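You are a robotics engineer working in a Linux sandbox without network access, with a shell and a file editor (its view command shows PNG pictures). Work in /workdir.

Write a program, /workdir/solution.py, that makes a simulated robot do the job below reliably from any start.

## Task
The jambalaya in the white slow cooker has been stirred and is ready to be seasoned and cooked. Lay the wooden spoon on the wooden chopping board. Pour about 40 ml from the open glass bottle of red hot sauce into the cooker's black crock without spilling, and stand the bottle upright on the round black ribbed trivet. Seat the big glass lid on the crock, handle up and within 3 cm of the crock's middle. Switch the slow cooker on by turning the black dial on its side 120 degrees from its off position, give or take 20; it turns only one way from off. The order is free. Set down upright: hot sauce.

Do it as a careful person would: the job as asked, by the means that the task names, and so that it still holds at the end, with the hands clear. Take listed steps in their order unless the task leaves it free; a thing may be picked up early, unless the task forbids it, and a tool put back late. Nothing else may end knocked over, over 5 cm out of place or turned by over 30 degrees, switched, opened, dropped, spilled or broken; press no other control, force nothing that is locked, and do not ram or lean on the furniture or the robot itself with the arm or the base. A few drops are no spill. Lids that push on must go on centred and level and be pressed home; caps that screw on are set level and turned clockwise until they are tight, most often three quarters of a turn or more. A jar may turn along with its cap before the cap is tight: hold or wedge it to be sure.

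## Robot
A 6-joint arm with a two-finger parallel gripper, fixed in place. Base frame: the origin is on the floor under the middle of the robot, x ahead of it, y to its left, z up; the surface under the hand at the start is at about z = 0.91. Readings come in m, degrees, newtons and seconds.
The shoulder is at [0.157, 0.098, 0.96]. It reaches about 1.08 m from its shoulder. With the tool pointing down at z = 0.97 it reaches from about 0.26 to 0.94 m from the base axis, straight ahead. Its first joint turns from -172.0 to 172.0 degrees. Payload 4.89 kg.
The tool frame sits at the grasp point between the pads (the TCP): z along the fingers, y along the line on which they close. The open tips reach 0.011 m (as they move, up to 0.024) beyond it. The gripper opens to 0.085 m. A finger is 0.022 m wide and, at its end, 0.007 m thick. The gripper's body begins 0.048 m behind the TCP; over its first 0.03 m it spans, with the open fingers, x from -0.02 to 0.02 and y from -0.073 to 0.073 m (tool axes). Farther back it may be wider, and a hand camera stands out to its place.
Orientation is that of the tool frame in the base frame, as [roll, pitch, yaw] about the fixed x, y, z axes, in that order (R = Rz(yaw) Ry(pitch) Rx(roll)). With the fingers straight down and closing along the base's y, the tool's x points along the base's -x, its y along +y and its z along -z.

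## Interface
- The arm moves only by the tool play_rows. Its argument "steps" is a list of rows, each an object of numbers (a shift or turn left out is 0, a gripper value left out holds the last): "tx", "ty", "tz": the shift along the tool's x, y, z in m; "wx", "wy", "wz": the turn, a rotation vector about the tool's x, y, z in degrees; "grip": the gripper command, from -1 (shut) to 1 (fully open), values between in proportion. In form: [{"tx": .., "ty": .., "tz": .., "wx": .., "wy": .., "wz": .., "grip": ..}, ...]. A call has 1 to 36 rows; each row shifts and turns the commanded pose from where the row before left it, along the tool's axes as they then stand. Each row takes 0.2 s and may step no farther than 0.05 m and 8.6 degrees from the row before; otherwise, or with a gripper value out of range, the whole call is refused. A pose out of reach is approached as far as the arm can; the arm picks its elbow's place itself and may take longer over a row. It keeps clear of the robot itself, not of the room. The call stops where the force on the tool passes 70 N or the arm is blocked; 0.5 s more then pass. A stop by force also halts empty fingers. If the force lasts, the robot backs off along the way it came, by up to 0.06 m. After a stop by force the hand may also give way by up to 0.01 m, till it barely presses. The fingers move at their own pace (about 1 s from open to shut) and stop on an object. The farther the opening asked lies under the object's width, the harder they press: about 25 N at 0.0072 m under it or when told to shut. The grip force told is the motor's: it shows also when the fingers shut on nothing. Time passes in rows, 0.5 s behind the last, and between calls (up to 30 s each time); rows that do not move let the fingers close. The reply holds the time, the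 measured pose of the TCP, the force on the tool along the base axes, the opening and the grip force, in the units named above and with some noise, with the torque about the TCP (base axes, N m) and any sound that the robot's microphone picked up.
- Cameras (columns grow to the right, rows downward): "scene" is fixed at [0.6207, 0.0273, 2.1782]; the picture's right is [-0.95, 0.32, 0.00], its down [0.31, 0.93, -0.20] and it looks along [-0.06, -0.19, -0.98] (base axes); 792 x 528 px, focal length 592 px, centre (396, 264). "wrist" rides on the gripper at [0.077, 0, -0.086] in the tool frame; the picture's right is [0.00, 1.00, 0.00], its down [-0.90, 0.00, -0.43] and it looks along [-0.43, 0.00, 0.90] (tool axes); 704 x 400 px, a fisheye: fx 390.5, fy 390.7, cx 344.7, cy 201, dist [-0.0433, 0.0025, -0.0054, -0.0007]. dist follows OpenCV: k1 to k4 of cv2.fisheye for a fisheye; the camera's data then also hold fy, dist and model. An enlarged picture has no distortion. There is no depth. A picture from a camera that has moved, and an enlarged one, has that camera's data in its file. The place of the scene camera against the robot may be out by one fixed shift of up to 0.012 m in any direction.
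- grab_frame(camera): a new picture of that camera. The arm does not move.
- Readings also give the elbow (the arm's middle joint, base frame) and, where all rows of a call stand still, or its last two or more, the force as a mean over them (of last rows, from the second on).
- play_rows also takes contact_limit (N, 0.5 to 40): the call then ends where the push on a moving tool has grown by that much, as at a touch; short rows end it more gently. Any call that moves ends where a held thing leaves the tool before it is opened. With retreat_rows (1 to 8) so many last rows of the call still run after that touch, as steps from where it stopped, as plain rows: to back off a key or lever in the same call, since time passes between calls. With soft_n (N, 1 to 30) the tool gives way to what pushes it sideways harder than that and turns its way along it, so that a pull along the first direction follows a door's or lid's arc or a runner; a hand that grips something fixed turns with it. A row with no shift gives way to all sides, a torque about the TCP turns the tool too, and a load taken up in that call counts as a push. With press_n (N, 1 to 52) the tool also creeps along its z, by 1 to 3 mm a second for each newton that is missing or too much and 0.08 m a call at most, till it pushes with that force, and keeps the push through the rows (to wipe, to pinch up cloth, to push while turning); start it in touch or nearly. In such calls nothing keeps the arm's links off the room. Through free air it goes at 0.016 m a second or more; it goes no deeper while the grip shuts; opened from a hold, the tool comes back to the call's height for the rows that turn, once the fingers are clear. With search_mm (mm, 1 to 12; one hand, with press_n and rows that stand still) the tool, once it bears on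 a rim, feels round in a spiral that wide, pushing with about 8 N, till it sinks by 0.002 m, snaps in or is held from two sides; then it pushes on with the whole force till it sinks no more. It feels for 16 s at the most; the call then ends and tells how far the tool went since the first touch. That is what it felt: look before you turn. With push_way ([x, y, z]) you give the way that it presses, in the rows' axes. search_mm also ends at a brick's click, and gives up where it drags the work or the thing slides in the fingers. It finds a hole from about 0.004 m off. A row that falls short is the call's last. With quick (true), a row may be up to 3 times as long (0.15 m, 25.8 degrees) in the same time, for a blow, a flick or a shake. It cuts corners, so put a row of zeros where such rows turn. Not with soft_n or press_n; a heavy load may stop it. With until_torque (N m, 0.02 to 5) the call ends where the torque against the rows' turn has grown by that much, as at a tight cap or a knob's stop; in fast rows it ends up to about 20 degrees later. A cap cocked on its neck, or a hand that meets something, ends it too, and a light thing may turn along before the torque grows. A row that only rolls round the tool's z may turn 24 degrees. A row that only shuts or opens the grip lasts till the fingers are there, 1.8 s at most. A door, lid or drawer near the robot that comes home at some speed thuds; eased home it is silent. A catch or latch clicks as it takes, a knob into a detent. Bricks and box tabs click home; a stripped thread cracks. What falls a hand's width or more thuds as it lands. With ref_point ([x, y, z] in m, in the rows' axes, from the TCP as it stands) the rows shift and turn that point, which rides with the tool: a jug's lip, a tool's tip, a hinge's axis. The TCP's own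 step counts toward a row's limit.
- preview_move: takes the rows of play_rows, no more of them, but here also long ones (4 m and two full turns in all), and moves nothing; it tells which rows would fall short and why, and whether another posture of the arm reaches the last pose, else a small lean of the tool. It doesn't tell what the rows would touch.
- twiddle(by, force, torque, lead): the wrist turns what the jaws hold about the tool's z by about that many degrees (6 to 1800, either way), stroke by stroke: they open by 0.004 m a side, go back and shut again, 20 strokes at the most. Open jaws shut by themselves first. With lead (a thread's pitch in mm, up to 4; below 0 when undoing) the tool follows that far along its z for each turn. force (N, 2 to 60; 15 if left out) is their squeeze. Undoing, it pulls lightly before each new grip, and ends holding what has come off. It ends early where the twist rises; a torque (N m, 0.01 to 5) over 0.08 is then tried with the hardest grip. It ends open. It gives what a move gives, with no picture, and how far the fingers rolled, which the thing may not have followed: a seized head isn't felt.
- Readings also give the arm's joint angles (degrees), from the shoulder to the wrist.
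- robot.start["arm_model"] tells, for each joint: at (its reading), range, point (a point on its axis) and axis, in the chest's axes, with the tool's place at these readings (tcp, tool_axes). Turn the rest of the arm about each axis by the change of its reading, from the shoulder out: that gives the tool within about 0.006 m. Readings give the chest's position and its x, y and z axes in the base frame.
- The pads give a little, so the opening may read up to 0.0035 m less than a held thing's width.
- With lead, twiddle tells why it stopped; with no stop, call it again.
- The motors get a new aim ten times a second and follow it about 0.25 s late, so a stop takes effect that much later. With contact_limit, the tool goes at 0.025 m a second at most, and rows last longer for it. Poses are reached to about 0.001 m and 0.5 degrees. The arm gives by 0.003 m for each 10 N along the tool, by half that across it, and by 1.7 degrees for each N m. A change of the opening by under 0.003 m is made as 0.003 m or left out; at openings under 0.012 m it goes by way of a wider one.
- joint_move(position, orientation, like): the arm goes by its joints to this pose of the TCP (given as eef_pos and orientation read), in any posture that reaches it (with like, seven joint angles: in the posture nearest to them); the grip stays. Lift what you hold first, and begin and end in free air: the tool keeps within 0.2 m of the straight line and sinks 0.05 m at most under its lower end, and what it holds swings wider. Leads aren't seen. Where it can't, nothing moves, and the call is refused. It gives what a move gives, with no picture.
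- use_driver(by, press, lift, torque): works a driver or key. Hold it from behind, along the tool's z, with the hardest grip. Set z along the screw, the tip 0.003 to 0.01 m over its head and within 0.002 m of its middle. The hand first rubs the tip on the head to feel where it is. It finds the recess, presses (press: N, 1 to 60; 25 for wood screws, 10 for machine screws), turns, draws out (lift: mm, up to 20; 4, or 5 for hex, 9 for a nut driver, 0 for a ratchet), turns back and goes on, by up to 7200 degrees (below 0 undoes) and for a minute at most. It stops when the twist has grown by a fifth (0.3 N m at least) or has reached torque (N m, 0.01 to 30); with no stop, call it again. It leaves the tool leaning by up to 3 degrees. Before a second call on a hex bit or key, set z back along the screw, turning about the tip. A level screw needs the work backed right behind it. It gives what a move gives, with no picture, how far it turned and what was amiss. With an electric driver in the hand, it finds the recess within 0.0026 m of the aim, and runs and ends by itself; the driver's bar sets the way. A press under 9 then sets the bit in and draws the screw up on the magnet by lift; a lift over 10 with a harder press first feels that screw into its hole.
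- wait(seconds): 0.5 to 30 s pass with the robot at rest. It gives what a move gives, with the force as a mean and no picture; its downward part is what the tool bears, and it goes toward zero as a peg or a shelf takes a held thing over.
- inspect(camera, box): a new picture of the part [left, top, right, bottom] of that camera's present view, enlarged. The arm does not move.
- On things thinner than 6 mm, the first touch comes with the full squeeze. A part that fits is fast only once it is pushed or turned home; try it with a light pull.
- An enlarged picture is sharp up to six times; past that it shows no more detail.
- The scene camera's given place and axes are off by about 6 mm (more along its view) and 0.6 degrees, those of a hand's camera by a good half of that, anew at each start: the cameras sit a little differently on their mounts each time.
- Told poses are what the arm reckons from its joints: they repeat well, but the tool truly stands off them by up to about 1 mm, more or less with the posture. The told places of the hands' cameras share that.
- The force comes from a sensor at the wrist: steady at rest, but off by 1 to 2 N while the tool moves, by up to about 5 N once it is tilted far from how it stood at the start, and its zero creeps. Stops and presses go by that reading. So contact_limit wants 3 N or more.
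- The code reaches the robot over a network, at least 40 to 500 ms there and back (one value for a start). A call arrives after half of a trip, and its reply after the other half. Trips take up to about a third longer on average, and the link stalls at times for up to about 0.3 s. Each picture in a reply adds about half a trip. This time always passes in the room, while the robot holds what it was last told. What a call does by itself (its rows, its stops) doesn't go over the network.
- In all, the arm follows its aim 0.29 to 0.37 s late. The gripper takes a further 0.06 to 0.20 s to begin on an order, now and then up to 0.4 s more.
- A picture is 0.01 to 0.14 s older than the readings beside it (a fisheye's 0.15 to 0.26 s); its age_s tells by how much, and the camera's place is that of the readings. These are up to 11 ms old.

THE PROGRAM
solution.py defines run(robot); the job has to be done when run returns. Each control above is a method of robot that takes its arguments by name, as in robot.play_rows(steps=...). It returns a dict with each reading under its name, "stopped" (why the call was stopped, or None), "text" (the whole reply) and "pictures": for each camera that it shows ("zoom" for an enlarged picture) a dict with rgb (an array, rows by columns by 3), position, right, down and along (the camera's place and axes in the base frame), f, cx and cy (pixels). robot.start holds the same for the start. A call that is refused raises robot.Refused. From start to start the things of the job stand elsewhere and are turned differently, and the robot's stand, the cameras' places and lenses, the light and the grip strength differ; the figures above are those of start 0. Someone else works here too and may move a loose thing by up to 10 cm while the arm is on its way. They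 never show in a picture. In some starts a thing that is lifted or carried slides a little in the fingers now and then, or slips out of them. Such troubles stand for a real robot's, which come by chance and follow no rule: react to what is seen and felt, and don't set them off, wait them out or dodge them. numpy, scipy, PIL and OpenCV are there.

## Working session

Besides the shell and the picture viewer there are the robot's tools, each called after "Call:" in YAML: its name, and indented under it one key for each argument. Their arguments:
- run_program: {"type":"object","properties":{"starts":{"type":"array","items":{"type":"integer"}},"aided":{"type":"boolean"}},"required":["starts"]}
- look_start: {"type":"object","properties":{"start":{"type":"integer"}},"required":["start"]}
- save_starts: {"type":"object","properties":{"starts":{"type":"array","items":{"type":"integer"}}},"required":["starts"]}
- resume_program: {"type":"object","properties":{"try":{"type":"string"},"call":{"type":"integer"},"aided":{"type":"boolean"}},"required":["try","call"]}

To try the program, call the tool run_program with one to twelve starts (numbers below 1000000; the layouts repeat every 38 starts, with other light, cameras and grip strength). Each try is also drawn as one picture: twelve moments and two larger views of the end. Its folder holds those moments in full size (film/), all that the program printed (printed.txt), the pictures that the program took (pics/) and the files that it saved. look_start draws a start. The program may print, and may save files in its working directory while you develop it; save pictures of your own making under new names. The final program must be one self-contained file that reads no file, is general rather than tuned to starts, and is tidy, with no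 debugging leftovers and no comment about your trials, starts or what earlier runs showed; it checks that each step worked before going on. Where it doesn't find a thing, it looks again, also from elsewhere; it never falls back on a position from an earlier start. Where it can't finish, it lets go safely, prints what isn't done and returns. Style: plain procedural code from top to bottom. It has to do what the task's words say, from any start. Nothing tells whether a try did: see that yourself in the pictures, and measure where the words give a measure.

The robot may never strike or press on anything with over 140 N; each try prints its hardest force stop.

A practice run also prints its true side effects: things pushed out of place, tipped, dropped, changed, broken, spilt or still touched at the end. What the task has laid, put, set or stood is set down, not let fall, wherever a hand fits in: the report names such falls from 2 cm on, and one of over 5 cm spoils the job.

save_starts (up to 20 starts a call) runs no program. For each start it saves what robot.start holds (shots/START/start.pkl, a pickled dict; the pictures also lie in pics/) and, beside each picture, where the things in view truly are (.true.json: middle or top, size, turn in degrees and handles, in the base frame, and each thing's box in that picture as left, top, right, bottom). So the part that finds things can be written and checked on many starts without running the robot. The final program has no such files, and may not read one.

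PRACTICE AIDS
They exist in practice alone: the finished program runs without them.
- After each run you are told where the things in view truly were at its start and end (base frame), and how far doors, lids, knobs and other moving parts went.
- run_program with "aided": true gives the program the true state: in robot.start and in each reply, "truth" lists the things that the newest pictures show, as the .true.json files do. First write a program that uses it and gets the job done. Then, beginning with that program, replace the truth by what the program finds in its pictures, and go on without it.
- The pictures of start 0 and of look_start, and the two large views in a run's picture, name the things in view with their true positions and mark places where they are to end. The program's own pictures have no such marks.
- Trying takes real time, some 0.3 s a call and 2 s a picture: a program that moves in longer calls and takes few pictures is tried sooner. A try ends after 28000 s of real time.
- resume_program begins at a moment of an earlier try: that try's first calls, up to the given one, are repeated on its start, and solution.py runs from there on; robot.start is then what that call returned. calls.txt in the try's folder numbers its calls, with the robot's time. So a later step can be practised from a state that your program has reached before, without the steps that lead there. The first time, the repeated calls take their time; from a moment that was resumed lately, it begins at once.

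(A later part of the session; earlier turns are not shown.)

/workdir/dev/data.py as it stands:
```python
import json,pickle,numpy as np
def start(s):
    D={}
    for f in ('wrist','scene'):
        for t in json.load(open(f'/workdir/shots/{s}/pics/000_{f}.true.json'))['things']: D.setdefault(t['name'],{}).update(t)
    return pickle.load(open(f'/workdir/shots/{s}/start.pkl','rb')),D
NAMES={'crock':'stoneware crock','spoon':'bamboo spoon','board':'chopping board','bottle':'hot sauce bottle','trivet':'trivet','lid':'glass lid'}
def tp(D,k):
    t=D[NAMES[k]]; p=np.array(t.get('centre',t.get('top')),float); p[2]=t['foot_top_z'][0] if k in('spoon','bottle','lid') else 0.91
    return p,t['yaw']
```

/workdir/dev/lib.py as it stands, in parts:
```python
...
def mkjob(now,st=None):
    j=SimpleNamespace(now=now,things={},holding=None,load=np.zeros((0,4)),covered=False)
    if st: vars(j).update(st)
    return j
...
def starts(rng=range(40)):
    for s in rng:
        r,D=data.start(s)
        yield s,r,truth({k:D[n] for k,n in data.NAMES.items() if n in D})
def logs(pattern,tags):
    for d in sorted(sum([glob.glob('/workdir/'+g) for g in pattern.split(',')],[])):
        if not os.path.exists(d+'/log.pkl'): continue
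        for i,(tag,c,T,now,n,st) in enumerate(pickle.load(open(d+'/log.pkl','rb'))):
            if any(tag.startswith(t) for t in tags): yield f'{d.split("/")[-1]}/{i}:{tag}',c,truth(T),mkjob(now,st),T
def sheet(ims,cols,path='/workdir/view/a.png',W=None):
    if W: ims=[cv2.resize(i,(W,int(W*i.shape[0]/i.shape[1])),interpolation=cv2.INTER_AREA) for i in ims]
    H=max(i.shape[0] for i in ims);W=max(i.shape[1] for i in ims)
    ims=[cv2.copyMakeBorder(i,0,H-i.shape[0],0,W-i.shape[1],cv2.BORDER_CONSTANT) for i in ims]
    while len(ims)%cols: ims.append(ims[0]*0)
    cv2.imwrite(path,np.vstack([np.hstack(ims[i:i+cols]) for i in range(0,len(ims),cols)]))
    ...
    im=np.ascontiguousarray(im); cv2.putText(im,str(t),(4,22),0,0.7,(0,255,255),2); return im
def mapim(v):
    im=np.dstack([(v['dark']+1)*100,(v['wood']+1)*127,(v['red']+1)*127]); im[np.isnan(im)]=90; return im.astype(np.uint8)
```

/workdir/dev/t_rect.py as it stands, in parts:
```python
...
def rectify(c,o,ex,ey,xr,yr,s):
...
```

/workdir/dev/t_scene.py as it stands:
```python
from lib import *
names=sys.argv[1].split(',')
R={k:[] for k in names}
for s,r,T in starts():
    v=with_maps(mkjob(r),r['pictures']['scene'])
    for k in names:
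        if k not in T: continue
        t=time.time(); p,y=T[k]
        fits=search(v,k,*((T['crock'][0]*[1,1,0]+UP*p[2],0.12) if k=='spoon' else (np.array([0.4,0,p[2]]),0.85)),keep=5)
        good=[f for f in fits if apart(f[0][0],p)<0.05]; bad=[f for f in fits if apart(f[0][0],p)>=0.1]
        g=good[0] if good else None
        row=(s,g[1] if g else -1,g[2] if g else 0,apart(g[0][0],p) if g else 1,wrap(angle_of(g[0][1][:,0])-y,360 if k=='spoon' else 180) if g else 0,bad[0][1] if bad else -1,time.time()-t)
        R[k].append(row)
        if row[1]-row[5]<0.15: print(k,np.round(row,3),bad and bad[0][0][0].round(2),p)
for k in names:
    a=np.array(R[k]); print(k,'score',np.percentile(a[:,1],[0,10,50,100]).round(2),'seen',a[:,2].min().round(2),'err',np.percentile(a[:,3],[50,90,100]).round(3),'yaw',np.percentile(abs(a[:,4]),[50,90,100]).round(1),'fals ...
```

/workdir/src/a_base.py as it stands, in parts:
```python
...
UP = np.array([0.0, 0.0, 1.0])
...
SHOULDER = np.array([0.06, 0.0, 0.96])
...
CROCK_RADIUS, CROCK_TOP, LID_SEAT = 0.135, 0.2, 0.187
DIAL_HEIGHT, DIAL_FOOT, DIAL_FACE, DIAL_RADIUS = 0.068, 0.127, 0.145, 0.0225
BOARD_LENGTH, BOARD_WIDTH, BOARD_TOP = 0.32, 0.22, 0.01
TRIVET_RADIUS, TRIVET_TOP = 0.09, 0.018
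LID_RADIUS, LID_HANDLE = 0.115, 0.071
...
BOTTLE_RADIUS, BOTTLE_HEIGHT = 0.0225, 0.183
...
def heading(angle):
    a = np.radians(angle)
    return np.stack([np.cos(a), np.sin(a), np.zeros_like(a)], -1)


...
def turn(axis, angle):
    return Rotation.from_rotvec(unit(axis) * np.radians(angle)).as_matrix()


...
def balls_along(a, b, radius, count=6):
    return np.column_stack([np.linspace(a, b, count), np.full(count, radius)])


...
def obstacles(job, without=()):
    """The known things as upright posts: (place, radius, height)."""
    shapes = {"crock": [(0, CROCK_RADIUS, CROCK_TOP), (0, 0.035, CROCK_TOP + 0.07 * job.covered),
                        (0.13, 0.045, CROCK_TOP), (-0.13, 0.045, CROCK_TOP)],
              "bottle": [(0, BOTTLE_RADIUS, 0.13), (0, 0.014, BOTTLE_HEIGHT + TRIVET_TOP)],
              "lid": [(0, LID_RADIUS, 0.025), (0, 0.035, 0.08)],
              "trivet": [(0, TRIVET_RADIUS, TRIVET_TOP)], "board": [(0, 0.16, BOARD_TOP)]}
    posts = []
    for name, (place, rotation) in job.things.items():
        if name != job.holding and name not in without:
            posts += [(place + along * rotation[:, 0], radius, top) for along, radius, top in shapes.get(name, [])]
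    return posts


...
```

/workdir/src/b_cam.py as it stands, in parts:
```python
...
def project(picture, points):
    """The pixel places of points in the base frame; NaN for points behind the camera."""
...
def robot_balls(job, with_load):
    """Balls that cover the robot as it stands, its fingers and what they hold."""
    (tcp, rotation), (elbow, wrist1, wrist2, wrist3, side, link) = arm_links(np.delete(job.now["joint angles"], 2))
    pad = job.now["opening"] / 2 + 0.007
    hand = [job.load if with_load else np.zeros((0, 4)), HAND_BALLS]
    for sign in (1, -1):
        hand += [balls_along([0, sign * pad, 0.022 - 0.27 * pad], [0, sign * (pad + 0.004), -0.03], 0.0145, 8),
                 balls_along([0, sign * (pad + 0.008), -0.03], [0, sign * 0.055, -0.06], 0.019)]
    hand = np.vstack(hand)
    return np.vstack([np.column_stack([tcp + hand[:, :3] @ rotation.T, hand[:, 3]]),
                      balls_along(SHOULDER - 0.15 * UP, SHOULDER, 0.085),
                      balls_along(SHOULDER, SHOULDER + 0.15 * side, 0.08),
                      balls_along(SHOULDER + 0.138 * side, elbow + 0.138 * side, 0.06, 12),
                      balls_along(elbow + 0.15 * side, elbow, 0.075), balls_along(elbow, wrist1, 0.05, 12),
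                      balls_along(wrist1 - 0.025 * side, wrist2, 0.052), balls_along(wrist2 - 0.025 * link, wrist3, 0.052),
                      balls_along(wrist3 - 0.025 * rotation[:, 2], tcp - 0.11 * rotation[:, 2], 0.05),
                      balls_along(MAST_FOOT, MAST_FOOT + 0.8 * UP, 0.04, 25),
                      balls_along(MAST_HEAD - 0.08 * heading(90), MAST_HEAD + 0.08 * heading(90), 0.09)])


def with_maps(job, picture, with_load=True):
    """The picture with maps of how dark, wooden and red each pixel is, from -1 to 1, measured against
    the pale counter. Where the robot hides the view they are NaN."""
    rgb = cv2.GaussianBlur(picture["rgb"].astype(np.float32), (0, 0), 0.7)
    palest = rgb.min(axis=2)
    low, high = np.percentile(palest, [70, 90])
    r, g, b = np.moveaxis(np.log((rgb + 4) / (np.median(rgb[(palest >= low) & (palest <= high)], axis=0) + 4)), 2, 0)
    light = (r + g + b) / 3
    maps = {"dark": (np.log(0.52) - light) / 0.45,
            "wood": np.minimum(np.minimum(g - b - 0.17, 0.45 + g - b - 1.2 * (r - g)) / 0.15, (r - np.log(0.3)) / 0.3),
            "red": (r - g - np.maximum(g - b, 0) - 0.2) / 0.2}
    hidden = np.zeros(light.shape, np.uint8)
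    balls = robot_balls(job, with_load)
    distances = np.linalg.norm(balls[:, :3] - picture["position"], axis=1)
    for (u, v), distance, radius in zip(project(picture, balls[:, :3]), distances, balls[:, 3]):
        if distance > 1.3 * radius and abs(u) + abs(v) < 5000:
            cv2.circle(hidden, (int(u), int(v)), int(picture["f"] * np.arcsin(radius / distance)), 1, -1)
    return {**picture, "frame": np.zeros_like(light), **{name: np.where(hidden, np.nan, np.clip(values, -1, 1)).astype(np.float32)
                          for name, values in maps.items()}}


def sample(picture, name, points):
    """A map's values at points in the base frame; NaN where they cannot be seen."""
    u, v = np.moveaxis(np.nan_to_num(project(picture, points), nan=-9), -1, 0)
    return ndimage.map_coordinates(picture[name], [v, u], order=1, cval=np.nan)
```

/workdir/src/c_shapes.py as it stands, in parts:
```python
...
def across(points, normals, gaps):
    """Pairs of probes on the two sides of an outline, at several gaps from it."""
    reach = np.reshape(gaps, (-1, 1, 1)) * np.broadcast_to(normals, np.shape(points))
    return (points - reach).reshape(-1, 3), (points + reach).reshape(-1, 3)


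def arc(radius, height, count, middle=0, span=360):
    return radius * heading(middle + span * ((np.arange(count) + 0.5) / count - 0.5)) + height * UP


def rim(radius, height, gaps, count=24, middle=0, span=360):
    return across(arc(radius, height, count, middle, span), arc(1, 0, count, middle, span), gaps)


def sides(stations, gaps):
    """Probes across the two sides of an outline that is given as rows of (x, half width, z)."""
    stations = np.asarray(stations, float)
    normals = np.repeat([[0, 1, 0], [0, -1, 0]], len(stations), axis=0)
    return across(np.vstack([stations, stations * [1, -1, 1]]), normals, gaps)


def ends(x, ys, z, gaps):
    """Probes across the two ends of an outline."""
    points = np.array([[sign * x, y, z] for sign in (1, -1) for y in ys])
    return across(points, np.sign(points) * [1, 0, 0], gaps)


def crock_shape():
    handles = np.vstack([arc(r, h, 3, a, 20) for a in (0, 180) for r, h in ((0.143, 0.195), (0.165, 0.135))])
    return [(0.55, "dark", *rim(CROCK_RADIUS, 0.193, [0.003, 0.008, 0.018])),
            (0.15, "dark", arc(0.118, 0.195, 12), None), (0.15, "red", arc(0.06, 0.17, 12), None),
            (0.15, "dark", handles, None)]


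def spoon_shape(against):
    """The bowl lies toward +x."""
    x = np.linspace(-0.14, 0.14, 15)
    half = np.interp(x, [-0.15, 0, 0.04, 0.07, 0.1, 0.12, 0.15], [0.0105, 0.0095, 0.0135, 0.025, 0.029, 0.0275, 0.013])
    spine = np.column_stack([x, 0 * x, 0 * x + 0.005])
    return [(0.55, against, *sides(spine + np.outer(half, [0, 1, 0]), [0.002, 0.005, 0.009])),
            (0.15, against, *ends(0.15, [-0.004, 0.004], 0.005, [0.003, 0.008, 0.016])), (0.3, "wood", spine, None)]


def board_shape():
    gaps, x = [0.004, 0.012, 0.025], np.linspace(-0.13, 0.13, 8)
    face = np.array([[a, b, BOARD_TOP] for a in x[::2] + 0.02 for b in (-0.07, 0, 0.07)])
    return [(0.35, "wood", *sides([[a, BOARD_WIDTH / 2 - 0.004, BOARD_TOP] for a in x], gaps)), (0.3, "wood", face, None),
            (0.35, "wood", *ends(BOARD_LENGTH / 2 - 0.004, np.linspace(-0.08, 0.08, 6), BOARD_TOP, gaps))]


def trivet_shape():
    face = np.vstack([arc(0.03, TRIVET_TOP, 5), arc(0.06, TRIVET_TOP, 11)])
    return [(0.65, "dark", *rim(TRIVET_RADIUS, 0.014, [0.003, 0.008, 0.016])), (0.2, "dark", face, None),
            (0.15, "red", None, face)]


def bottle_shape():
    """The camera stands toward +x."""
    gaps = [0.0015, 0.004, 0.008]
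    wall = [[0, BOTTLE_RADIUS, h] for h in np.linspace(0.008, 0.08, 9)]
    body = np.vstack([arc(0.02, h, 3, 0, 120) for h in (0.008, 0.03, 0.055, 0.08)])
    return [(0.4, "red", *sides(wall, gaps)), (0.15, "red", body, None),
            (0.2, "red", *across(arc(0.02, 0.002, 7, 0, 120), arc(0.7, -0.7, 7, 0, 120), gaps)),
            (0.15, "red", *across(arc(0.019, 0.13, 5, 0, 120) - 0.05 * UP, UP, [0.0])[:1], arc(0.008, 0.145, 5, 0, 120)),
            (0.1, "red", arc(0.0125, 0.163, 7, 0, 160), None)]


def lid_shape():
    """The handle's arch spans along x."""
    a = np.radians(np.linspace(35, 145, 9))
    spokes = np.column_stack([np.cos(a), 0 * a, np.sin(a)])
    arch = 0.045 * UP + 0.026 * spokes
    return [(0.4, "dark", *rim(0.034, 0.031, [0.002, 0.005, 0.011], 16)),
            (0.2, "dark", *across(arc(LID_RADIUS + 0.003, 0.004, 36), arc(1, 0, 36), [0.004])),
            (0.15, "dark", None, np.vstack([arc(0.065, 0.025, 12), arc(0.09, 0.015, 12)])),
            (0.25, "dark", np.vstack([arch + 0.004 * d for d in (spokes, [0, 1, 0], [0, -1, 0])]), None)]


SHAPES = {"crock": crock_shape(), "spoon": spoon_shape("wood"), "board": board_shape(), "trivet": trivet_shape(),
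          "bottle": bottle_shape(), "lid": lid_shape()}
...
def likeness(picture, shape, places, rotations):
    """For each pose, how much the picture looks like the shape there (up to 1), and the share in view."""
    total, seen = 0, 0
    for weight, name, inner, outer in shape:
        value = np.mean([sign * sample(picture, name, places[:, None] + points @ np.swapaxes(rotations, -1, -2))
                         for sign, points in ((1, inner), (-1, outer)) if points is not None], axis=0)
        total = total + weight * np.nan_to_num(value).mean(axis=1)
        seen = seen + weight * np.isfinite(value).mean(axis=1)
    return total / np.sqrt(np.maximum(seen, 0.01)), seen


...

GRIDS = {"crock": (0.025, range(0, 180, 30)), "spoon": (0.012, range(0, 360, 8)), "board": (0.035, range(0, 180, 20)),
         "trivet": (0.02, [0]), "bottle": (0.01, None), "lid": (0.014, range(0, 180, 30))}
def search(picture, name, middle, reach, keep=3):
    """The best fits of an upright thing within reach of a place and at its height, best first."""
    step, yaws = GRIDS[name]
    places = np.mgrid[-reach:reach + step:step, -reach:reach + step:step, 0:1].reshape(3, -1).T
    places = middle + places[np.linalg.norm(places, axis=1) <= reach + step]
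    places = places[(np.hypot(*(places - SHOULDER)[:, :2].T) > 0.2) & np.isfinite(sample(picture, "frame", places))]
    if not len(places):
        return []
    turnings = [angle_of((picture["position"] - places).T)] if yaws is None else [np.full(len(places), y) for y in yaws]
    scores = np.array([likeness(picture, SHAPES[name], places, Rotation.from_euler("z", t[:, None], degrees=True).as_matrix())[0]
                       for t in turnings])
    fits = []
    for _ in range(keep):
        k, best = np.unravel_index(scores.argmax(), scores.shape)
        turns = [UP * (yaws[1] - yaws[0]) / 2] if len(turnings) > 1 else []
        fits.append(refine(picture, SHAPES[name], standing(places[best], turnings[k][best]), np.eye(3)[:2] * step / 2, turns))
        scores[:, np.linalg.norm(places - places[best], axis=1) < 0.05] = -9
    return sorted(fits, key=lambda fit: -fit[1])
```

```bash
cd /workdir && sed -i 's/for d in (spokes, \[0, 1, 0\], \[0, -1, 0\])/for d in (spokes, heading(90), heading(-90))/' src/c_shapes.py && python dev/t_scene.py crock,spoon,board,trivet,bottle,lid
```

```text
bottle [0.0000e+00 4.7300e-01 1.0000e+00 7.0000e-03 6.0612e+01 5.3000e-01
 2.4300e-01] [ 0.79 -0.29  0.91] [ 0.335 -0.331  0.91 ]
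bottle [ 1.0000e+00  4.1900e-01  1.0000e+00  7.0000e-03 -5.0162e+01  4.9300e-01
  2.0600e-01] [ 0.84 -0.22  0.91] [ 0.445 -0.39   0.91 ]
crock [ 2.    -1.     0.     1.     0.     0.522  0.218] [ 1.14 -0.29  0.91] [ 0.75 -0.25  0.91]
lid [ 2.    -1.     0.     1.     0.     0.494  0.728] [1.2  0.25 0.91] [0.47  0.057 0.91 ]
bottle [ 3.000e+00  4.250e-01  1.000e+00  6.000e-03 -5.218e+01  4.660e-01
  2.490e-01] [ 0.69 -0.15  0.91] [ 0.321 -0.354  0.91 ]
trivet [ 4.    -1.     0.     1.     0.     0.498  0.058] [0.27 0.25 0.91] [ 0.5  -0.21  0.91]
bottle [5.0000e+00 5.7200e-01 1.0000e+00 2.3000e-02 8.2707e+01 5.0900e-01
 2.2000e-01] [ 0.83 -0.37  0.91] [ 0.402 -0.42   0.91 ]
bottle [ 6.0000e+00  5.2400e-01  1.0000e+00  2.3000e-02 -4.4925e+01  4.5100e-01
  2.5200e-01] [ 0.93 -0.34  0.91] [ 0.537 -0.453  0.91 ]
bottle [7.0000e+00 5.6700e-01 1.0000e+00 7.0000e-03 8.8508e+01 4.5300e-01
 1.9400e-01] [ 0.84 -0.34  0.91] [ 0.484 -0.504  0.91 ]
board [ 8.    -1.     0.     1.     0.    -1.     0.146] [] [ 0.45 -0.64  0.91]
bottle [8.0000e+00 6.3300e-01 1.0000e+00 1.8000e-02 7.3458e+01 4.8400e-01
 2.3200e-01] [ 0.84 -0.25  0.91] [ 0.378 -0.363  0.91 ]
bottle [ 9.0000e+00  5.8500e-01  1.0000e+00  1.8000e-02 -3.6959e+01  4.7700e-01
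  2.7100e-01] [ 0.79 -0.35  0.91] [ 0.417 -0.399  0.91 ]
trivet [10.    -1.     0.     1.     0.     0.515  0.056] [0.03 0.18 0.91] [ 0.45 -0.26  0.91]
lid [1.0000e+01 4.6100e-01 1.0000e+00 4.6000e-02 4.8193e+01 4.9200e-01
 6.5100e-01] [ 0.64 -0.36  0.91] [0.433 0.195 0.91 ]
crock [11.    -1.     0.     1.     0.     0.515  0.218] [ 1.13 -0.19  0.91] [ 0.75 -0.25  0.91]
lid [ 1.100e+01  5.100e-01  8.850e-01  1.000e-02 -3.819e+00  4.510e-01
  6.540e-01] [ 0.75 -0.11  0.91] [0.409 0.15  0.91 ]
bottle [12.    -1.     0.     1.     0.     0.449  0.265] [ 0.84 -0.21  0.91] [ 0.408 -0.412  0.91 ]
lid [ 1.2000e+01  7.3300e-01  1.0000e+00  8.0000e-03 -6.6313e+01  5.9600e-01
  7.2500e-01] [0.43 0.45 0.91] [0.431 0.128 0.91 ]
bottle [13.    -1.     0.     1.     0.     0.496  0.25 ] [ 0.7  -0.22  0.91] [ 0.384 -0.4    0.91 ]
bottle [ 1.4000e+01  4.3000e-01  1.0000e+00  7.0000e-03 -1.4425e+01  4.8400e-01
  2.6500e-01] [ 0.77 -0.27  0.91] [ 0.393 -0.387  0.91 ]
crock [ 1.500e+01  5.930e-01  1.000e+00  6.000e-03 -2.936e+00  5.230e-01
  2.340e-01] [ 1.26 -0.2   0.91] [ 0.8  -0.2   0.91]
lid [15.    -1.     0.     1.     0.     0.452  0.706] [ 0.74 -0.1   0.91] [0.455 0.218 0.91 ]
bottle [16.    -1.     0.     1.     0.     0.511  0.304] [ 0.83 -0.16  0.91] [ 0.428 -0.242  0.91 ]
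trivet [ 1.70e+01  4.90e-01  1.00e+00  3.00e-03 -4.50e+01  4.35e-01  5.70e-02] [ 0.79 -0.36  0.91] [ 0.391 -0.097  0.91 ]
bottle [1.7000e+01 5.9300e-01 1.0000e+00 1.9000e-02 3.7553e+01 4.6000e-01
 2.1500e-01] [ 0.66 -0.29  0.91] [ 0.32  -0.287  0.91 ]
lid [1.7000e+01 5.7600e-01 1.0000e+00 2.0000e-03 3.2355e+01 5.5500e-01
 6.5700e-01] [ 0.85 -0.34  0.91] [0.43  0.194 0.91 ]
crock [ 1.80e+01  3.99e-01  1.00e+00  1.10e-02 -7.10e+01  2.83e-01  2.23e-01] [0.19 0.25 0.91] [ 0.75 -0.25  0.91]
trivet [1.80e+01 6.08e-01 1.00e+00 1.60e-02 7.30e+01 5.24e-01 5.50e-02] [0.05 0.19 0.91] [ 0.41  -0.188  0.91 ]
lid [1.8000e+01 5.4000e-01 1.0000e+00 1.2000e-02 1.2324e+01 4.9600e-01
 6.7600e-01] [ 0.64 -0.32  0.91] [0.415 0.12  0.91 ]
bottle [1.9000e+01 4.9200e-01 1.0000e+00 1.1000e-02 8.9179e+01 5.0300e-01
 2.2100e-01] [ 0.78 -0.24  0.91] [ 0.49  -0.293  0.91 ]
trivet [2.00e+01 5.77e-01 1.00e+00 6.00e-03 1.20e+01 4.78e-01 7.60e-02] [ 0.26 -0.    0.91] [ 0.44  -0.098  0.91 ]
bottle [20.    -1.     0.     1.     0.     0.485  0.341] [ 0.74 -0.31  0.91] [ 0.484 -0.384  0.91 ]
lid [2.1000e+01 6.1200e-01 1.0000e+00 1.1000e-02 6.1464e+01 4.7600e-01
 6.5300e-01] [ 0.8  -0.14  0.91] [0.409 0.157 0.91 ]
bottle [2.2000e+01 5.8300e-01 1.0000e+00 4.0000e-03 7.2452e+01 4.7100e-01
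 2.5300e-01] [0.72 0.45 0.91] [0.547 0.067 0.91 ]
bottle [ 2.40e+01  5.17e-01  1.00e+00  1.50e-02 -5.94e+00  4.95e-01  2.45e-01] [ 0.89 -0.24  0.91] [ 0.44  -0.389  0.91 ]
bottle [25.    -1.     0.     1.     0.     0.496  0.279] [ 0.69 -0.27  0.91] [ 0.393 -0.35   0.91 ]
bottle [2.6000e+01 4.8900e-01 1.0000e+00 2.3000e-02 5.3736e+01 4.6100e-01
 2.5000e-01] [ 0.68 -0.21  0.91] [ 0.472 -0.329  0.91 ]
lid [2.600e+01 6.120e-01 1.000e+00 2.300e-02 4.106e+01 5.150e-01 6.680e-01] [ 0.59 -0.18  0.91] [0.4   0.156 0.91 ]
trivet [27.    -1.     0.     1.     0.     0.443  0.06 ] [0.22 0.25 0.91] [ 0.407 -0.263  0.91 ]
bottle [2.7000e+01 4.6400e-01 1.0000e+00 1.6000e-02 4.3541e+01 3.6700e-01
 2.3700e-01] [ 0.81 -0.39  0.91] [ 0.426 -0.433  0.91 ]
lid [ 2.700e+01  7.060e-01  1.000e+00  9.000e-03 -8.398e+01  5.800e-01
  7.030e-01] [0.43 0.41 0.91] [0.416 0.22  0.91 ]
crock [28.    -1.     0.     1.     0.     0.487  0.188] [ 1.12 -0.5   0.91] [ 0.75 -0.25  0.91]
board [28.     0.424  1.     0.028 11.055  0.276  0.136] [ 0.38 -0.56  0.91] [ 0.45 -0.64  0.91]
lid [ 2.800e+01  4.730e-01  1.000e+00  9.000e-03 -4.123e+00  4.600e-01
  6.000e-01] [ 0.74 -0.14  0.91] [0.47  0.057 0.91 ]
board [29.     0.239  0.142  0.034 12.944  0.253  0.185] [ 0.44 -0.48  0.91] [ 0.45 -0.59  0.91]
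trivet [29.    -1.     0.     1.     0.     0.427  0.06 ] [-0.01  0.2   0.91] [ 0.423 -0.055  0.91 ]
bottle [2.9000e+01 4.9600e-01 8.5900e-01 7.0000e-03 5.9073e+01 3.8400e-01
 2.3200e-01] [ 0.8  -0.29  0.91] [ 0.326 -0.323  0.91 ]
lid [2.9000e+01 5.5700e-01 1.0000e+00 8.0000e-03 7.7084e+01 4.8400e-01
 7.0000e-01] [ 0.66 -0.23  0.91] [0.394 0.193 0.91 ]
board [3.00e+01 5.48e-01 1.00e+00 2.60e-02 3.00e+00 4.80e-01 1.18e-01] [ 0.42 -0.8   0.91] [ 0.45 -0.69  0.91]
bottle [3.0000e+01 5.9100e-01 1.0000e+00 2.4000e-02 8.8572e+01 4.9700e-01
 2.1100e-01] [ 0.67 -0.41  0.91] [ 0.363 -0.445  0.91 ]
bottle [ 3.1000e+01  5.5300e-01  1.0000e+00  1.8000e-02 -4.6278e+01  5.5500e-01
  1.9200e-01] [ 0.77 -0.32  0.91] [ 0.533 -0.447  0.91 ]
crock [ 3.200e+01  4.860e-01  1.000e+00  2.000e-02 -4.691e+00  3.890e-01
  1.700e-01] [0.28 0.14 0.91] [ 0.8  -0.3   0.91]
board [3.2000e+01 5.0200e-01 1.0000e+00 2.4000e-02 1.3989e+01 5.1300e-01
 1.1500e-01] [ 0.49 -0.8   0.91] [ 0.5  -0.69  0.91]
lid [3.2000e+01 5.7500e-01 1.0000e+00 1.9000e-02 2.2657e+01 4.6400e-01
 5.1600e-01] [ 0.93 -0.47  0.91] [0.484 0.02  0.91 ]
crock [ 3.30e+01  3.68e-01  1.00e+00  1.90e-02 -7.10e+01  4.95e-01  1.89e-01] [ 1.28 -0.17  0.91] [ 0.8  -0.3   0.91]
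trivet [3.30e+01 4.54e-01 1.00e+00 1.00e-02 6.60e+01 4.87e-01 5.50e-02] [ 1.02 -0.53  0.91] [ 0.462 -0.243  0.91 ]
trivet [3.40e+01 4.71e-01 1.00e+00 1.00e-02 4.00e+00 4.46e-01 6.30e-02] [0.21 0.19 0.91] [ 0.395 -0.211  0.91 ]
bottle [3.4000e+01 4.4400e-01 1.0000e+00 6.0000e-03 4.6768e+01 3.8400e-01
 2.9600e-01] [ 0.83 -0.26  0.91] [ 0.472 -0.361  0.91 ]
lid [3.4000e+01 6.9500e-01 1.0000e+00 8.0000e-03 3.2645e+01 5.7000e-01
 7.8600e-01] [0.42 0.45 0.91] [0.42  0.203 0.91 ]
bottle [3.5000e+01 4.5600e-01 1.0000e+00 2.0000e-02 3.6372e+01 5.0100e-01
 2.0500e-01] [ 0.82 -0.27  0.91] [ 0.447 -0.39   0.91 ]
trivet [ 3.60e+01  6.34e-01  1.00e+00  1.60e-02 -9.00e+01  5.02e-01  6.00e-02] [0.27 0.11 0.91] [ 0.5  -0.16  0.91]
bottle [ 3.6000e+01  4.4600e-01  1.0000e+00  1.5000e-02 -3.7311e+01  4.5400e-01
  2.5400e-01] [ 0.84 -0.28  0.91] [ 0.388 -0.321  0.91 ]
board [3.700e+01 5.250e-01 1.000e+00 2.400e-02 1.994e+00 5.030e-01 1.590e-01] [ 0.43 -0.69  0.91] [ 0.45 -0.59  0.91]
bottle [37.     0.482  1.     0.043  8.731  0.489  0.229] [ 0.77 -0.3   0.91] [ 0.404 -0.34   0.91 ]
board [3.80e+01 5.47e-01 1.00e+00 2.40e-02 3.00e+00 5.25e-01 1.27e-01] [ 0.42 -0.7   0.91] [ 0.45 -0.59  0.91]
bottle [3.8000e+01 5.2400e-01 1.0000e+00 2.5000e-02 4.1457e+01 5.2000e-01
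 2.1500e-01] [ 0.82 -0.21  0.91] [ 0.335 -0.331  0.91 ]
trivet [ 3.90e+01  5.37e-01  6.43e-01  1.10e-02 -7.00e+00  4.88e-01  5.50e-02] [ 0.21 -0.11  0.91] [ 0.401 -0.196  0.91 ]
bottle [ 3.9000e+01  5.3800e-01  1.0000e+00  1.0000e-02 -6.8023e+01  4.9900e-01
  1.9400e-01] [ 0.82 -0.23  0.91] [ 0.445 -0.39   0.91 ]
lid [3.9000e+01 5.7900e-01 1.0000e+00 1.2000e-02 6.0372e+01 4.8400e-01
 5.9700e-01] [0.41 0.45 0.91] [0.391 0.131 0.91 ]
crock score [-1.    0.4   0.64  0.76] seen 0.0 err [0.012 0.022 1.   ] yaw [ 3.  52.8 82.2] false [0.29 0.49 0.52] t 0.22
spoon score [0.69 0.75 0.82 0.88] seen 0.83 err [0.011 0.02  0.023] yaw [0.3 1.  1.7] false [0.29 0.35 0.4 ] t 0.23
board score [-1.    0.48  0.54  0.57] seen 0.0 err [0.035 0.047 1.   ] yaw [ 3.  11.2 43. ] false [-1.    0.36  0.53] t 0.17
trivet score [-1.    0.31  0.67  0.8 ] seen 0.0 err [0.014 0.122 1.   ] yaw [51.  88.2 90. ] false [0.47 0.51 0.56] t 0.06
bottle score [-1.   -1.    0.52  0.8 ] seen 0.0 err [0.015 1.    1.   ] yaw [45.6 83.1 89.2] false [0.47 0.51 0.55] t 0.24
lid score [-1.    0.51  0.68  0.75] seen 0.0 err [0.012 0.023 1.   ] yaw [63.1 85.5 89.3] false [0.49 0.55 0.6 ] t 0.68
```

```bash
cd /workdir && cat > dev/t_col.py <<'E'
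from lib import *
np.set_printoptions(suppress=True,linewidth=200,precision=2)
def feats(c):
    rgb=cv2.GaussianBlur(c['rgb'].astype(np.float32),(0,0),0.7); palest=rgb.min(axis=2); low,high=np.percentile(palest,[70,90])
    r,g,b=np.moveaxis(np.log((rgb+4)/(np.median(rgb[(palest>=low)&(palest<=high)],axis=0)+4)),2,0)
    return {**c,'R':np.exp(r),'rg':r-g,'gb':g-b}
def st(v,P): return np.array([np.nanmedian(sample(v,k,P)) for k in ('R','rg','gb')])
def show(n,c,T):
    v=feats(c); p,y=T['board']; R=turn(UP,y); x=np.linspace(-0.12,0.12,30)
    L=lambda yy:p+np.array([[a,yy,0.01] for a in x])@R.T
    return np.concatenate([st(v,np.vstack([L(-0.05),L(0),L(0.05)])),st(v,np.vstack([L(0.1),L(-0.1)])),st(v,L(-0.2)),st(v,L(0.13))])
A=np.array([show(s,r['pictures']['scene'],T) for s,r,T in starts()])
print('face | border | floor side | counter side'); print(np.nanpercentile(A,[0,10,50,90,100],axis=0))
A=np.array([show(n,c,T) for n,c,T,j,_ in logs('runs/014*',['spoonlaid'])]); print(A)
E
python dev/t_col.py 2>&1 | grep -v Warn
```

```text
face | border | floor side | counter side
[[ 0.33  0.02 -0.01  0.47  0.01 -0.02  0.25 -0.03 -0.08  0.3   0.   -0.03]
 [ 1.1   0.2   0.3   1.09  0.19  0.3   0.52  0.1   0.12  1.    0.03  0.05]
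 [ 1.18  0.23  0.43  1.17  0.22  0.42  0.67  0.11  0.15  1.14  0.12  0.22]
 [ 1.28  0.24  0.47  1.28  0.24  0.47  0.76  0.17  0.18  1.27  0.15  0.25]
 [ 1.34  0.26  0.51  1.34  0.25  0.48  0.82  0.66  0.34  1.32  0.21  0.35]]
[[1.03 0.22 0.38 1.1  0.21 0.39 0.63 0.08 0.1  1.1  0.09 0.15]
 [1.04 0.21 0.34 1.1  0.2  0.35 0.72 0.06 0.07 1.11 0.08 0.14]
 [1.09 0.21 0.35 1.14 0.2  0.37 0.74 0.09 0.1  1.14 0.08 0.13]
 [1.04 0.21 0.36 1.11 0.2  0.39 0.62 0.09 0.09 1.13 0.08 0.13]]
```

```bash
cd /workdir && cat > dev/t_r2.py <<'E'
from t_rect import *
ims=[]
for n,c,T,job,_ in logs('runs/014_start2,runs/014_start5',['spoonlaid']):
    p,y=T['board']; ims.append(rectify(c,p+UP*0.01,heading(y),heading(y+90),(-0.22,0.22),(-0.16,0.16),0.0006))
for n,c,T,job,_ in logs('runs/014_start2,runs/014_start5',['bottlefar']):
    p,y=T['trivet']; ims.append(rectify(c,p+UP*0.016,heading(y),heading(y+90),(-0.22,0.22),(-0.12,0.12),0.0006))
sheet(ims,2)
E
cd dev && python t_r2.py
```

```text
(no output)
```

View /workdir/view/a.png

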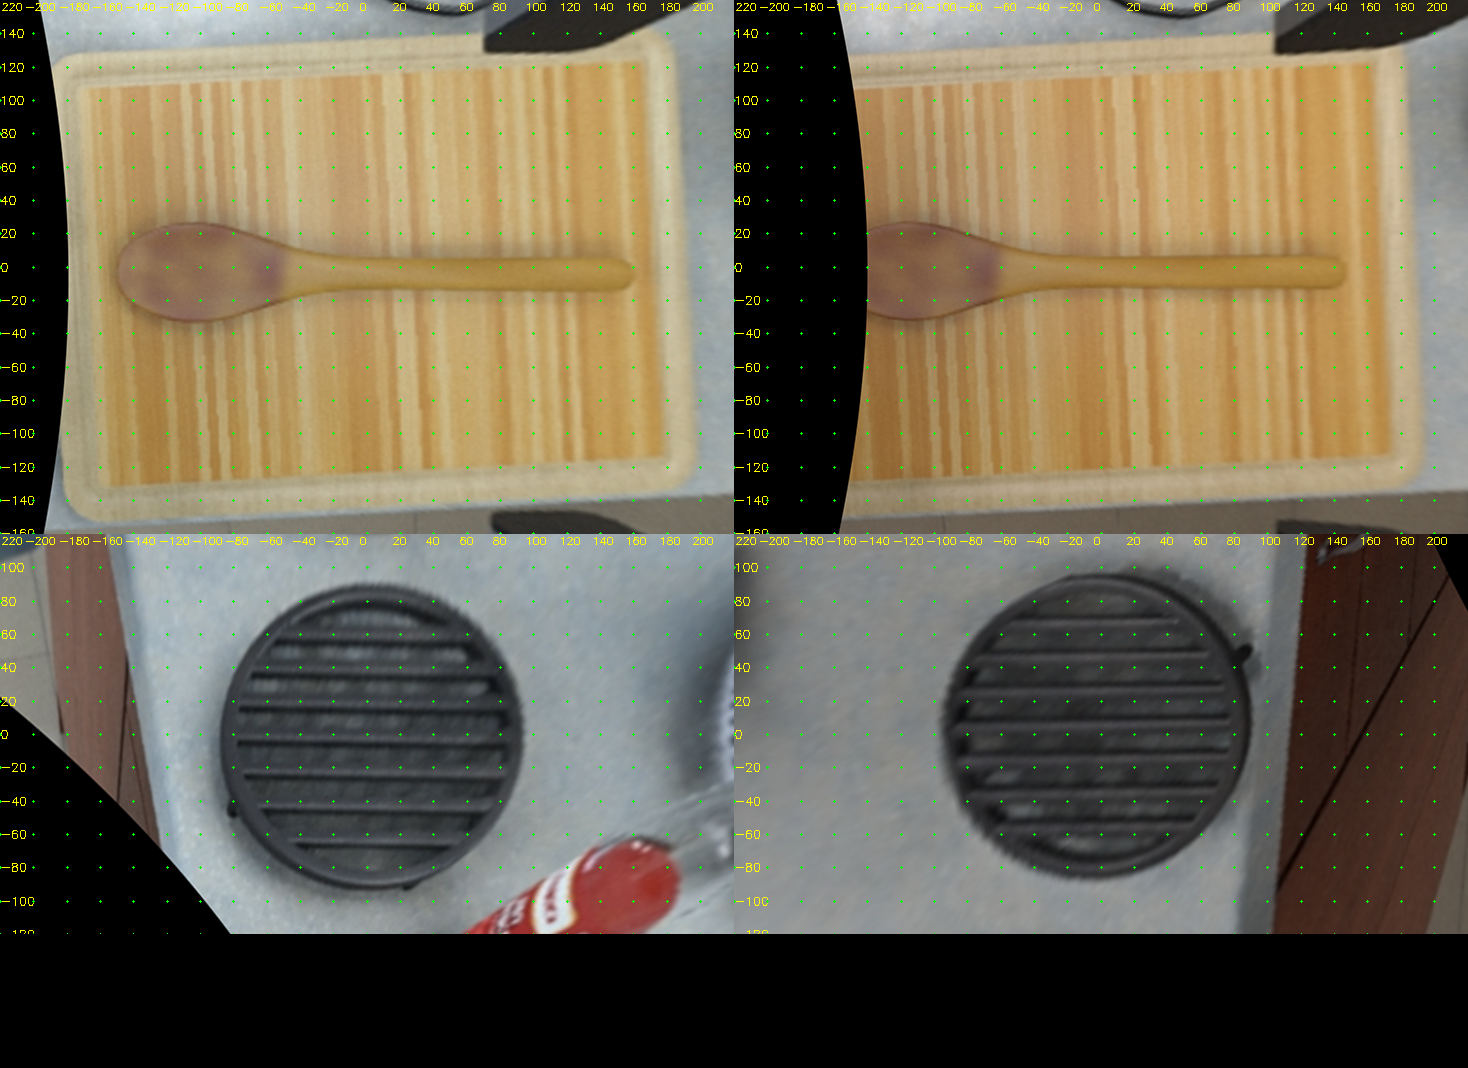

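```bash
cd /workdir && python - <<'E'
import re
s=open('src/a_base.py').read()
s=s.replace('BOARD_LENGTH, BOARD_WIDTH, BOARD_TOP = 0.32, 0.22, 0.01','BOARD_LENGTH, BOARD_WIDTH, BOARD_TOP = 0.37, 0.27, 0.01').replace('"board": [(0, 0.16, BOARD_TOP)]','"board": [(0, 0.18, BOARD_TOP)]')
open('src/a_base.py','w').write(s)
s=open('src/b_cam.py').read()
a=s.index('def with_maps'); b=s.index('def sample')
s=s[:a]+'''def masked(picture, balls):
    """The picture with the given balls blanked out of its maps."""
    hidden = np.zeros(picture["rgb"].shape[:2], np.uint8)
    distances = np.linalg.norm(balls[:, :3] - picture["position"], axis=1)
    for (u, v), distance, radius in zip(project(picture, balls[:, :3]), distances, balls[:, 3]):
        if distance > 1.3 * radius and abs(u) + abs(v) < 5000:
            cv2.circle(hidden, (int(u), int(v)), int(picture["f"] * np.arcsin(radius / distance)), 1, -1)
    return {**picture, "maps": {name: np.where(hidden, np.float32("nan"), values) for name, values in picture["maps"].items()}}


def with_maps(picture):
    """The picture with maps of how dark, wooden and red each pixel is beside the pale counter, from -1 to 1.
    The map "dim" is for slight differences of brightness."""
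    rgb = cv2.GaussianBlur(picture["rgb"].astype(np.float32), (0, 0), 0.7)
    palest = rgb.min(axis=2)
    low, high = np.percentile(palest, [70, 90])
    r, g, b = np.moveaxis(np.log((rgb + 4) / (np.median(rgb[(palest >= low) & (palest <= high)], axis=0) + 4)), 2, 0)
    light = (r + g + b) / 3
    maps = {"dark": cv2.morphologyEx((np.log(0.52) - light) / 0.45, cv2.MORPH_CLOSE, np.ones((5, 5))),
            "wood": np.minimum(np.minimum(g - b - 0.22, 0.45 + g - b - 1.2 * (r - g)) / 0.13, (r - np.log(0.3)) / 0.3),
            "red": (r - g - np.maximum(g - b, 0) - 0.2) / 0.2}
    return {**picture, "maps": {"dim": -light / 0.08, **{name: np.clip(values, -1, 1) for name, values in maps.items()}}}


'''+s[b:]
s=s.replace('ndimage.map_coordinates(picture[name]','ndimage.map_coordinates(picture["maps"][name]')
s=s.replace('''                      balls_along(SHOULDER - 0.15 * UP, SHOULDER, 0.085),''','''                      [[0, 0, 0.74, 0.22]], balls_along(SHOULDER - 0.15 * UP, SHOULDER, 0.085),''')
open('src/b_cam.py','w').write(s)
s=open('src/c_shapes.py').read()
a=s.index('def crock_shape'); b=s.index('SHAPES =')
s=s[:a]+'''def crock_shape():
    handles = np.vstack([arc(r, h, 3, a, 20) for a in (0, 180) for r, h in ((0.143, 0.195), (0.165, 0.135))])
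    return [(0.7, "dark", *rim(CROCK_RADIUS, 0.193, [0.003, 0.008, 0.018, 0.035])),
            (0.1, "dark", arc(0.118, 0.195, 12), None), (0.05, "red", arc(0.06, 0.17, 12), None),
            (0.1, "dark", handles, None), (0.05, "red", None, arc(0.16, 0.193, 12))]


def spoon_shape(against):
    """The bowl lies toward +x."""
    x = np.linspace(-0.14, 0.14, 15)
    half = np.interp(x, [-0.15, 0, 0.04, 0.07, 0.1, 0.12, 0.15], [0.0105, 0.0095, 0.0135, 0.025, 0.029, 0.0275, 0.013])
    spine = np.column_stack([x, 0 * x, 0 * x + 0.005])
    return [(0.7, against, *sides(spine + np.outer(half, [0, 1, 0]), [0.002, 0.005, 0.009])),
            (0.15, against, *ends(0.15, [-0.004, 0.004], 0.005, [0.003, 0.008, 0.016])), (0.15, "wood", spine, None)]


def board_shape():
    gaps, x = [0.006, 0.016, 0.03], np.linspace(-0.15, 0.15, 8)
    face = np.array([[a, b, BOARD_TOP] for a in x[::2] + 0.02 for b in (-0.07, 0, 0.07)])
    return [(0.45, "wood", *sides([[a, BOARD_WIDTH / 2 - 0.004, BOARD_TOP] for a in x], gaps)), (0.1, "wood", face, None),
            (0.45, "wood", *ends(BOARD_LENGTH / 2 - 0.004, np.linspace(-0.1, 0.1, 6), BOARD_TOP, gaps))]


def trivet_shape():
    face = np.vstack([arc(0.03, TRIVET_TOP, 5), arc(0.06, TRIVET_TOP, 11)])
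    return [(0.85, "dark", *rim(TRIVET_RADIUS, 0.014, [0.003, 0.008, 0.016])), (0.1, "dark", face, None),
            (0.05, "red", None, face)]


def bottle_shape():
    """The camera stands toward +x. The label has white panels, but the foot and the label's top are red all round."""
    gaps = [0.0015, 0.004, 0.008]
    wall = [[0, BOTTLE_RADIUS, h] for h in (0.005, 0.01, 0.014, 0.03, 0.045, 0.06, 0.075, 0.083)]
    body = np.vstack([arc(0.02, h, 3, 0, 120) for h in (0.008, 0.03, 0.055, 0.08)])
    return [(0.45, "red", *sides(wall, gaps)), (0.1, "red", body, None),
            (0.25, "red", *across(arc(0.02, 0.002, 7, 0, 120), arc(0.7, -0.7, 7, 0, 120), gaps)),
            (0.1, "red", arc(0.02, 0.07, 5, 0, 120), arc(0.008, 0.145, 5, 0, 120)),
            (0.1, "red", arc(0.0125, 0.163, 7, 0, 160), None)]


def lid_shape():
    """The handle's arch spans along x."""
    a = np.radians(np.linspace(35, 145, 9))
    spokes = np.column_stack([np.cos(a), 0 * a, np.sin(a)])
    arch = 0.045 * UP + 0.026 * spokes
    return [(0.55, "dark", *rim(0.034, 0.031, [0.002, 0.005, 0.011, 0.02], 16)),
            (0.1, "dim", arc(LID_RADIUS - 0.002, 0.004, 36), arc(LID_RADIUS + 0.01, 0.0, 36)),
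            (0.1, "dim", arc(LID_RADIUS - 0.002, 0.004, 36), arc(LID_RADIUS - 0.012, 0.009, 36)),
            (0.1, "dark", None, np.vstack([arc(0.065, 0.025, 12), arc(0.09, 0.015, 12)])),
            (0.15, "dark", np.vstack([arch + 0.004 * d for d in (spokes, heading(90), heading(-90))]), None)]


'''+s[b:]
s=s.replace('''        total = total + weight * np.nan_to_num(value).mean(axis=1)''','''        total = total + weight * np.nan_to_num(np.clip(value, -1, 1)).mean(axis=1)''')
s=s.replace('''& np.isfinite(sample(picture, "frame", places))]''','''& in_frame(picture, places, 0.1)]''')
s=s.replace('''GRIDS = {''','''def in_frame(picture, points, margin):
    size = np.array(picture["rgb"].shape[1::-1])
    return (np.abs(project(picture, points) / size - 0.5) < 0.5 + margin).all(axis=-1)


GRIDS = {''')
open('src/c_shapes.py','w').write(s)
s=open('dev/lib.py').read()
s=s.replace("def mapim(v):\n","def mapim(v):\n    v=v['maps']\n")+'''
np.set_printoptions(suppress=True,linewidth=200,precision=3)
def prep(job,c,load=True): return masked(with_maps(c),robot_balls(job,load))
def crock_balls(p): return np.array([[*(p+UP*h),0.14] for h in (0.13,0.17)])
'''
open('dev/lib.py','w').write(s)
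s=open('dev/t_scene.py').read()
s=s.replace("v=with_maps(mkjob(r),r['pictures']['scene'])","v0=prep(mkjob(r),r['pictures']['scene']); v1=masked(v0,crock_balls(T['crock'][0]))").replace("t=time.time();","v=v0 if k in('crock','spoon') else v1; t=time.time();")
open('dev/t_scene.py','w').write(s)
E
cd dev; python t_scene.py crock,spoon,board,trivet,bottle,lid
```

```text
bottle [ 0.     0.457  1.     0.007 60.612  0.412  0.289] [ 0.73 -0.69  0.91] [ 0.335 -0.331  0.91 ]
bottle [  1.      0.384   1.      0.007 -50.162   0.414   0.265] [ 0.71 -0.73  0.91] [ 0.445 -0.39   0.91 ]
lid [  1.      0.622   1.      0.006 -88.611   0.489   1.15 ] [ 0.91 -0.31  0.91] [0.391 0.131 0.91 ]
lid [ 2.     0.589  1.     0.029 -9.699  0.481  1.235] [1.2  0.26 0.91] [0.47  0.057 0.91 ]
bottle [  3.      0.52    1.      0.013 -52.398   0.46    0.291] [0.66 0.69 0.91] [ 0.321 -0.354  0.91 ]
bottle [  6.      0.536   1.      0.023 -44.925   0.407   0.275] [ 0.79 -0.76  0.91] [ 0.537 -0.453  0.91 ]
trivet [ 10.      0.504   1.      0.014 -90.      0.394   0.069] [ 0.69 -0.4   0.91] [ 0.45 -0.26  0.91]
lid [ 10.      0.623   1.      0.013 -12.899   0.543   1.155] [0.43 0.41 0.91] [0.433 0.195 0.91 ]
crock [11.     0.488  0.783  0.009  5.008  0.389  0.37 ] [ 1.13 -0.19  0.91] [ 0.75 -0.25  0.91]
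bottle [12.     0.411  1.     0.007  1.991  0.388  0.313] [0.78 0.65 0.91] [ 0.408 -0.412  0.91 ]
bottle [13.     0.378  1.     0.015 -6.188  0.407  0.307] [0.66 0.66 0.91] [ 0.384 -0.4    0.91 ]
bottle [ 14.      0.459   1.      0.007 -14.425   0.421   0.271] [ 0.78 -0.72  0.91] [ 0.393 -0.387  0.91 ]
lid [ 15.      0.398   0.351   0.008 -23.22    0.394   1.115] [ 0.76 -0.07  0.91] [0.455 0.218 0.91 ]
bottle [ 16.      0.395   1.      0.023 -23.847   0.419   0.302] [ 0.7  -0.66  0.91] [ 0.428 -0.242  0.91 ]
trivet [ 17.      0.461   0.823   0.007 -45.      0.438   0.067] [ 0.78 -0.37  0.91] [ 0.391 -0.097  0.91 ]
lid [ 17.      0.433   0.342   0.001 -76.336   0.535   1.029] [ 0.53 -0.23  0.91] [0.43  0.194 0.91 ]
lid [18.     0.558  1.     0.016  0.     0.477  1.012] [ 0.95 -0.43  0.91] [0.415 0.12  0.91 ]
bottle [19.     0.511  1.     0.011 89.179  0.442  0.283] [ 0.71 -0.62  0.91] [ 0.49  -0.293  0.91 ]
bottle [20.     0.366  1.     0.029 27.512  0.404  0.301] [ 0.76 -0.74  0.91] [ 0.484 -0.384  0.91 ]
lid [21.     0.644  1.     0.006 39.498  0.55   0.987] [ 0.92 -0.37  0.91] [0.409 0.157 0.91 ]
bottle [24.     0.473  1.     0.015 -5.94   0.463  0.304] [0.71 0.65 0.91] [ 0.44  -0.389  0.91 ]
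bottle [ 25.      0.391   1.      0.009 -31.53    0.408   0.289] [ 0.72 -0.69  0.91] [ 0.393 -0.35   0.91 ]
bottle [26.     0.417  1.     0.023 53.736  0.28   0.264] [ 0.72 -0.68  0.91] [ 0.472 -0.329  0.91 ]
trivet [27.     0.481  1.     0.01  78.     0.387  0.076] [ 0.95 -0.52  0.91] [ 0.407 -0.263  0.91 ]
bottle [27.     0.391  1.     0.014 43.599  0.296  0.279] [1.   0.62 0.91] [ 0.426 -0.433  0.91 ]
board [29.     0.262  0.157  0.02  73.094  0.129  0.201] [ 0.51 -0.46  0.91] [ 0.45 -0.59  0.91]
lid [32.     0.649  1.     0.019 -6.159  0.549  0.953] [ 0.93 -0.47  0.91] [0.484 0.02  0.91 ]
bottle [34.     0.374  1.     0.007 46.904  0.246  0.305] [ 0.72 -0.75  0.91] [ 0.472 -0.361  0.91 ]
bottle [35.     0.397  1.     0.026 36.696  0.386  0.246] [ 0.71 -0.78  0.91] [ 0.447 -0.39   0.91 ]
bottle [ 36.      0.396   1.      0.015 -37.311   0.426   0.239] [ 0.76 -0.67  0.91] [ 0.388 -0.321  0.91 ]
bottle [37.     0.439  1.     0.043  8.731  0.413  0.258] [ 0.7  -0.71  0.91] [ 0.404 -0.34   0.91 ]
bottle [38.     0.464  1.     0.025 41.457  0.414  0.292] [ 0.69 -0.71  0.91] [ 0.335 -0.331  0.91 ]
bottle [ 39.      0.525   1.      0.009 -68.023   0.378   0.299] [ 0.71 -0.73  0.91] [ 0.445 -0.39   0.91 ]
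lid [39.     0.583  1.     0.008 -5.192  0.485  1.246] [ 0.89 -0.3   0.91] [0.391 0.131 0.91 ]
crock score [0.49 0.6  0.72 0.79] seen 0.78 err [0.011 0.02  0.024] yaw [ 2.9  9.9 82.7] false [0.29 0.38 0.39] t 0.34
spoon score [0.64 0.68 0.79 0.87] seen 0.84 err [0.011 0.02  0.023] yaw [0.4 1.1 1.5] false [0.31 0.39 0.45] t 0.23
board score [0.26 0.59 0.72 0.75] seen 0.16 err [0.017 0.028 0.037] yaw [ 3.   3.7 73.1] false [-1.    0.27  0.36] t 0.21
trivet score [0.46 0.51 0.69 0.8 ] seen 0.66 err [0.012 0.021 0.025] yaw [66. 90. 90.] false [0.38 0.47 0.51] t 0.07
bottle score [0.37 0.39 0.48 0.73] seen 0.87 err [0.014 0.025 0.043] yaw [45.6 83.1 89.2] false [0.39 0.43 0.46] t 0.27
lid score [0.4  0.58 0.7  0.85] seen 0.34 err [0.011 0.019 0.029] yaw [39.4 84.1 89.1] false [0.49 0.54 0.56] t 1.17
```

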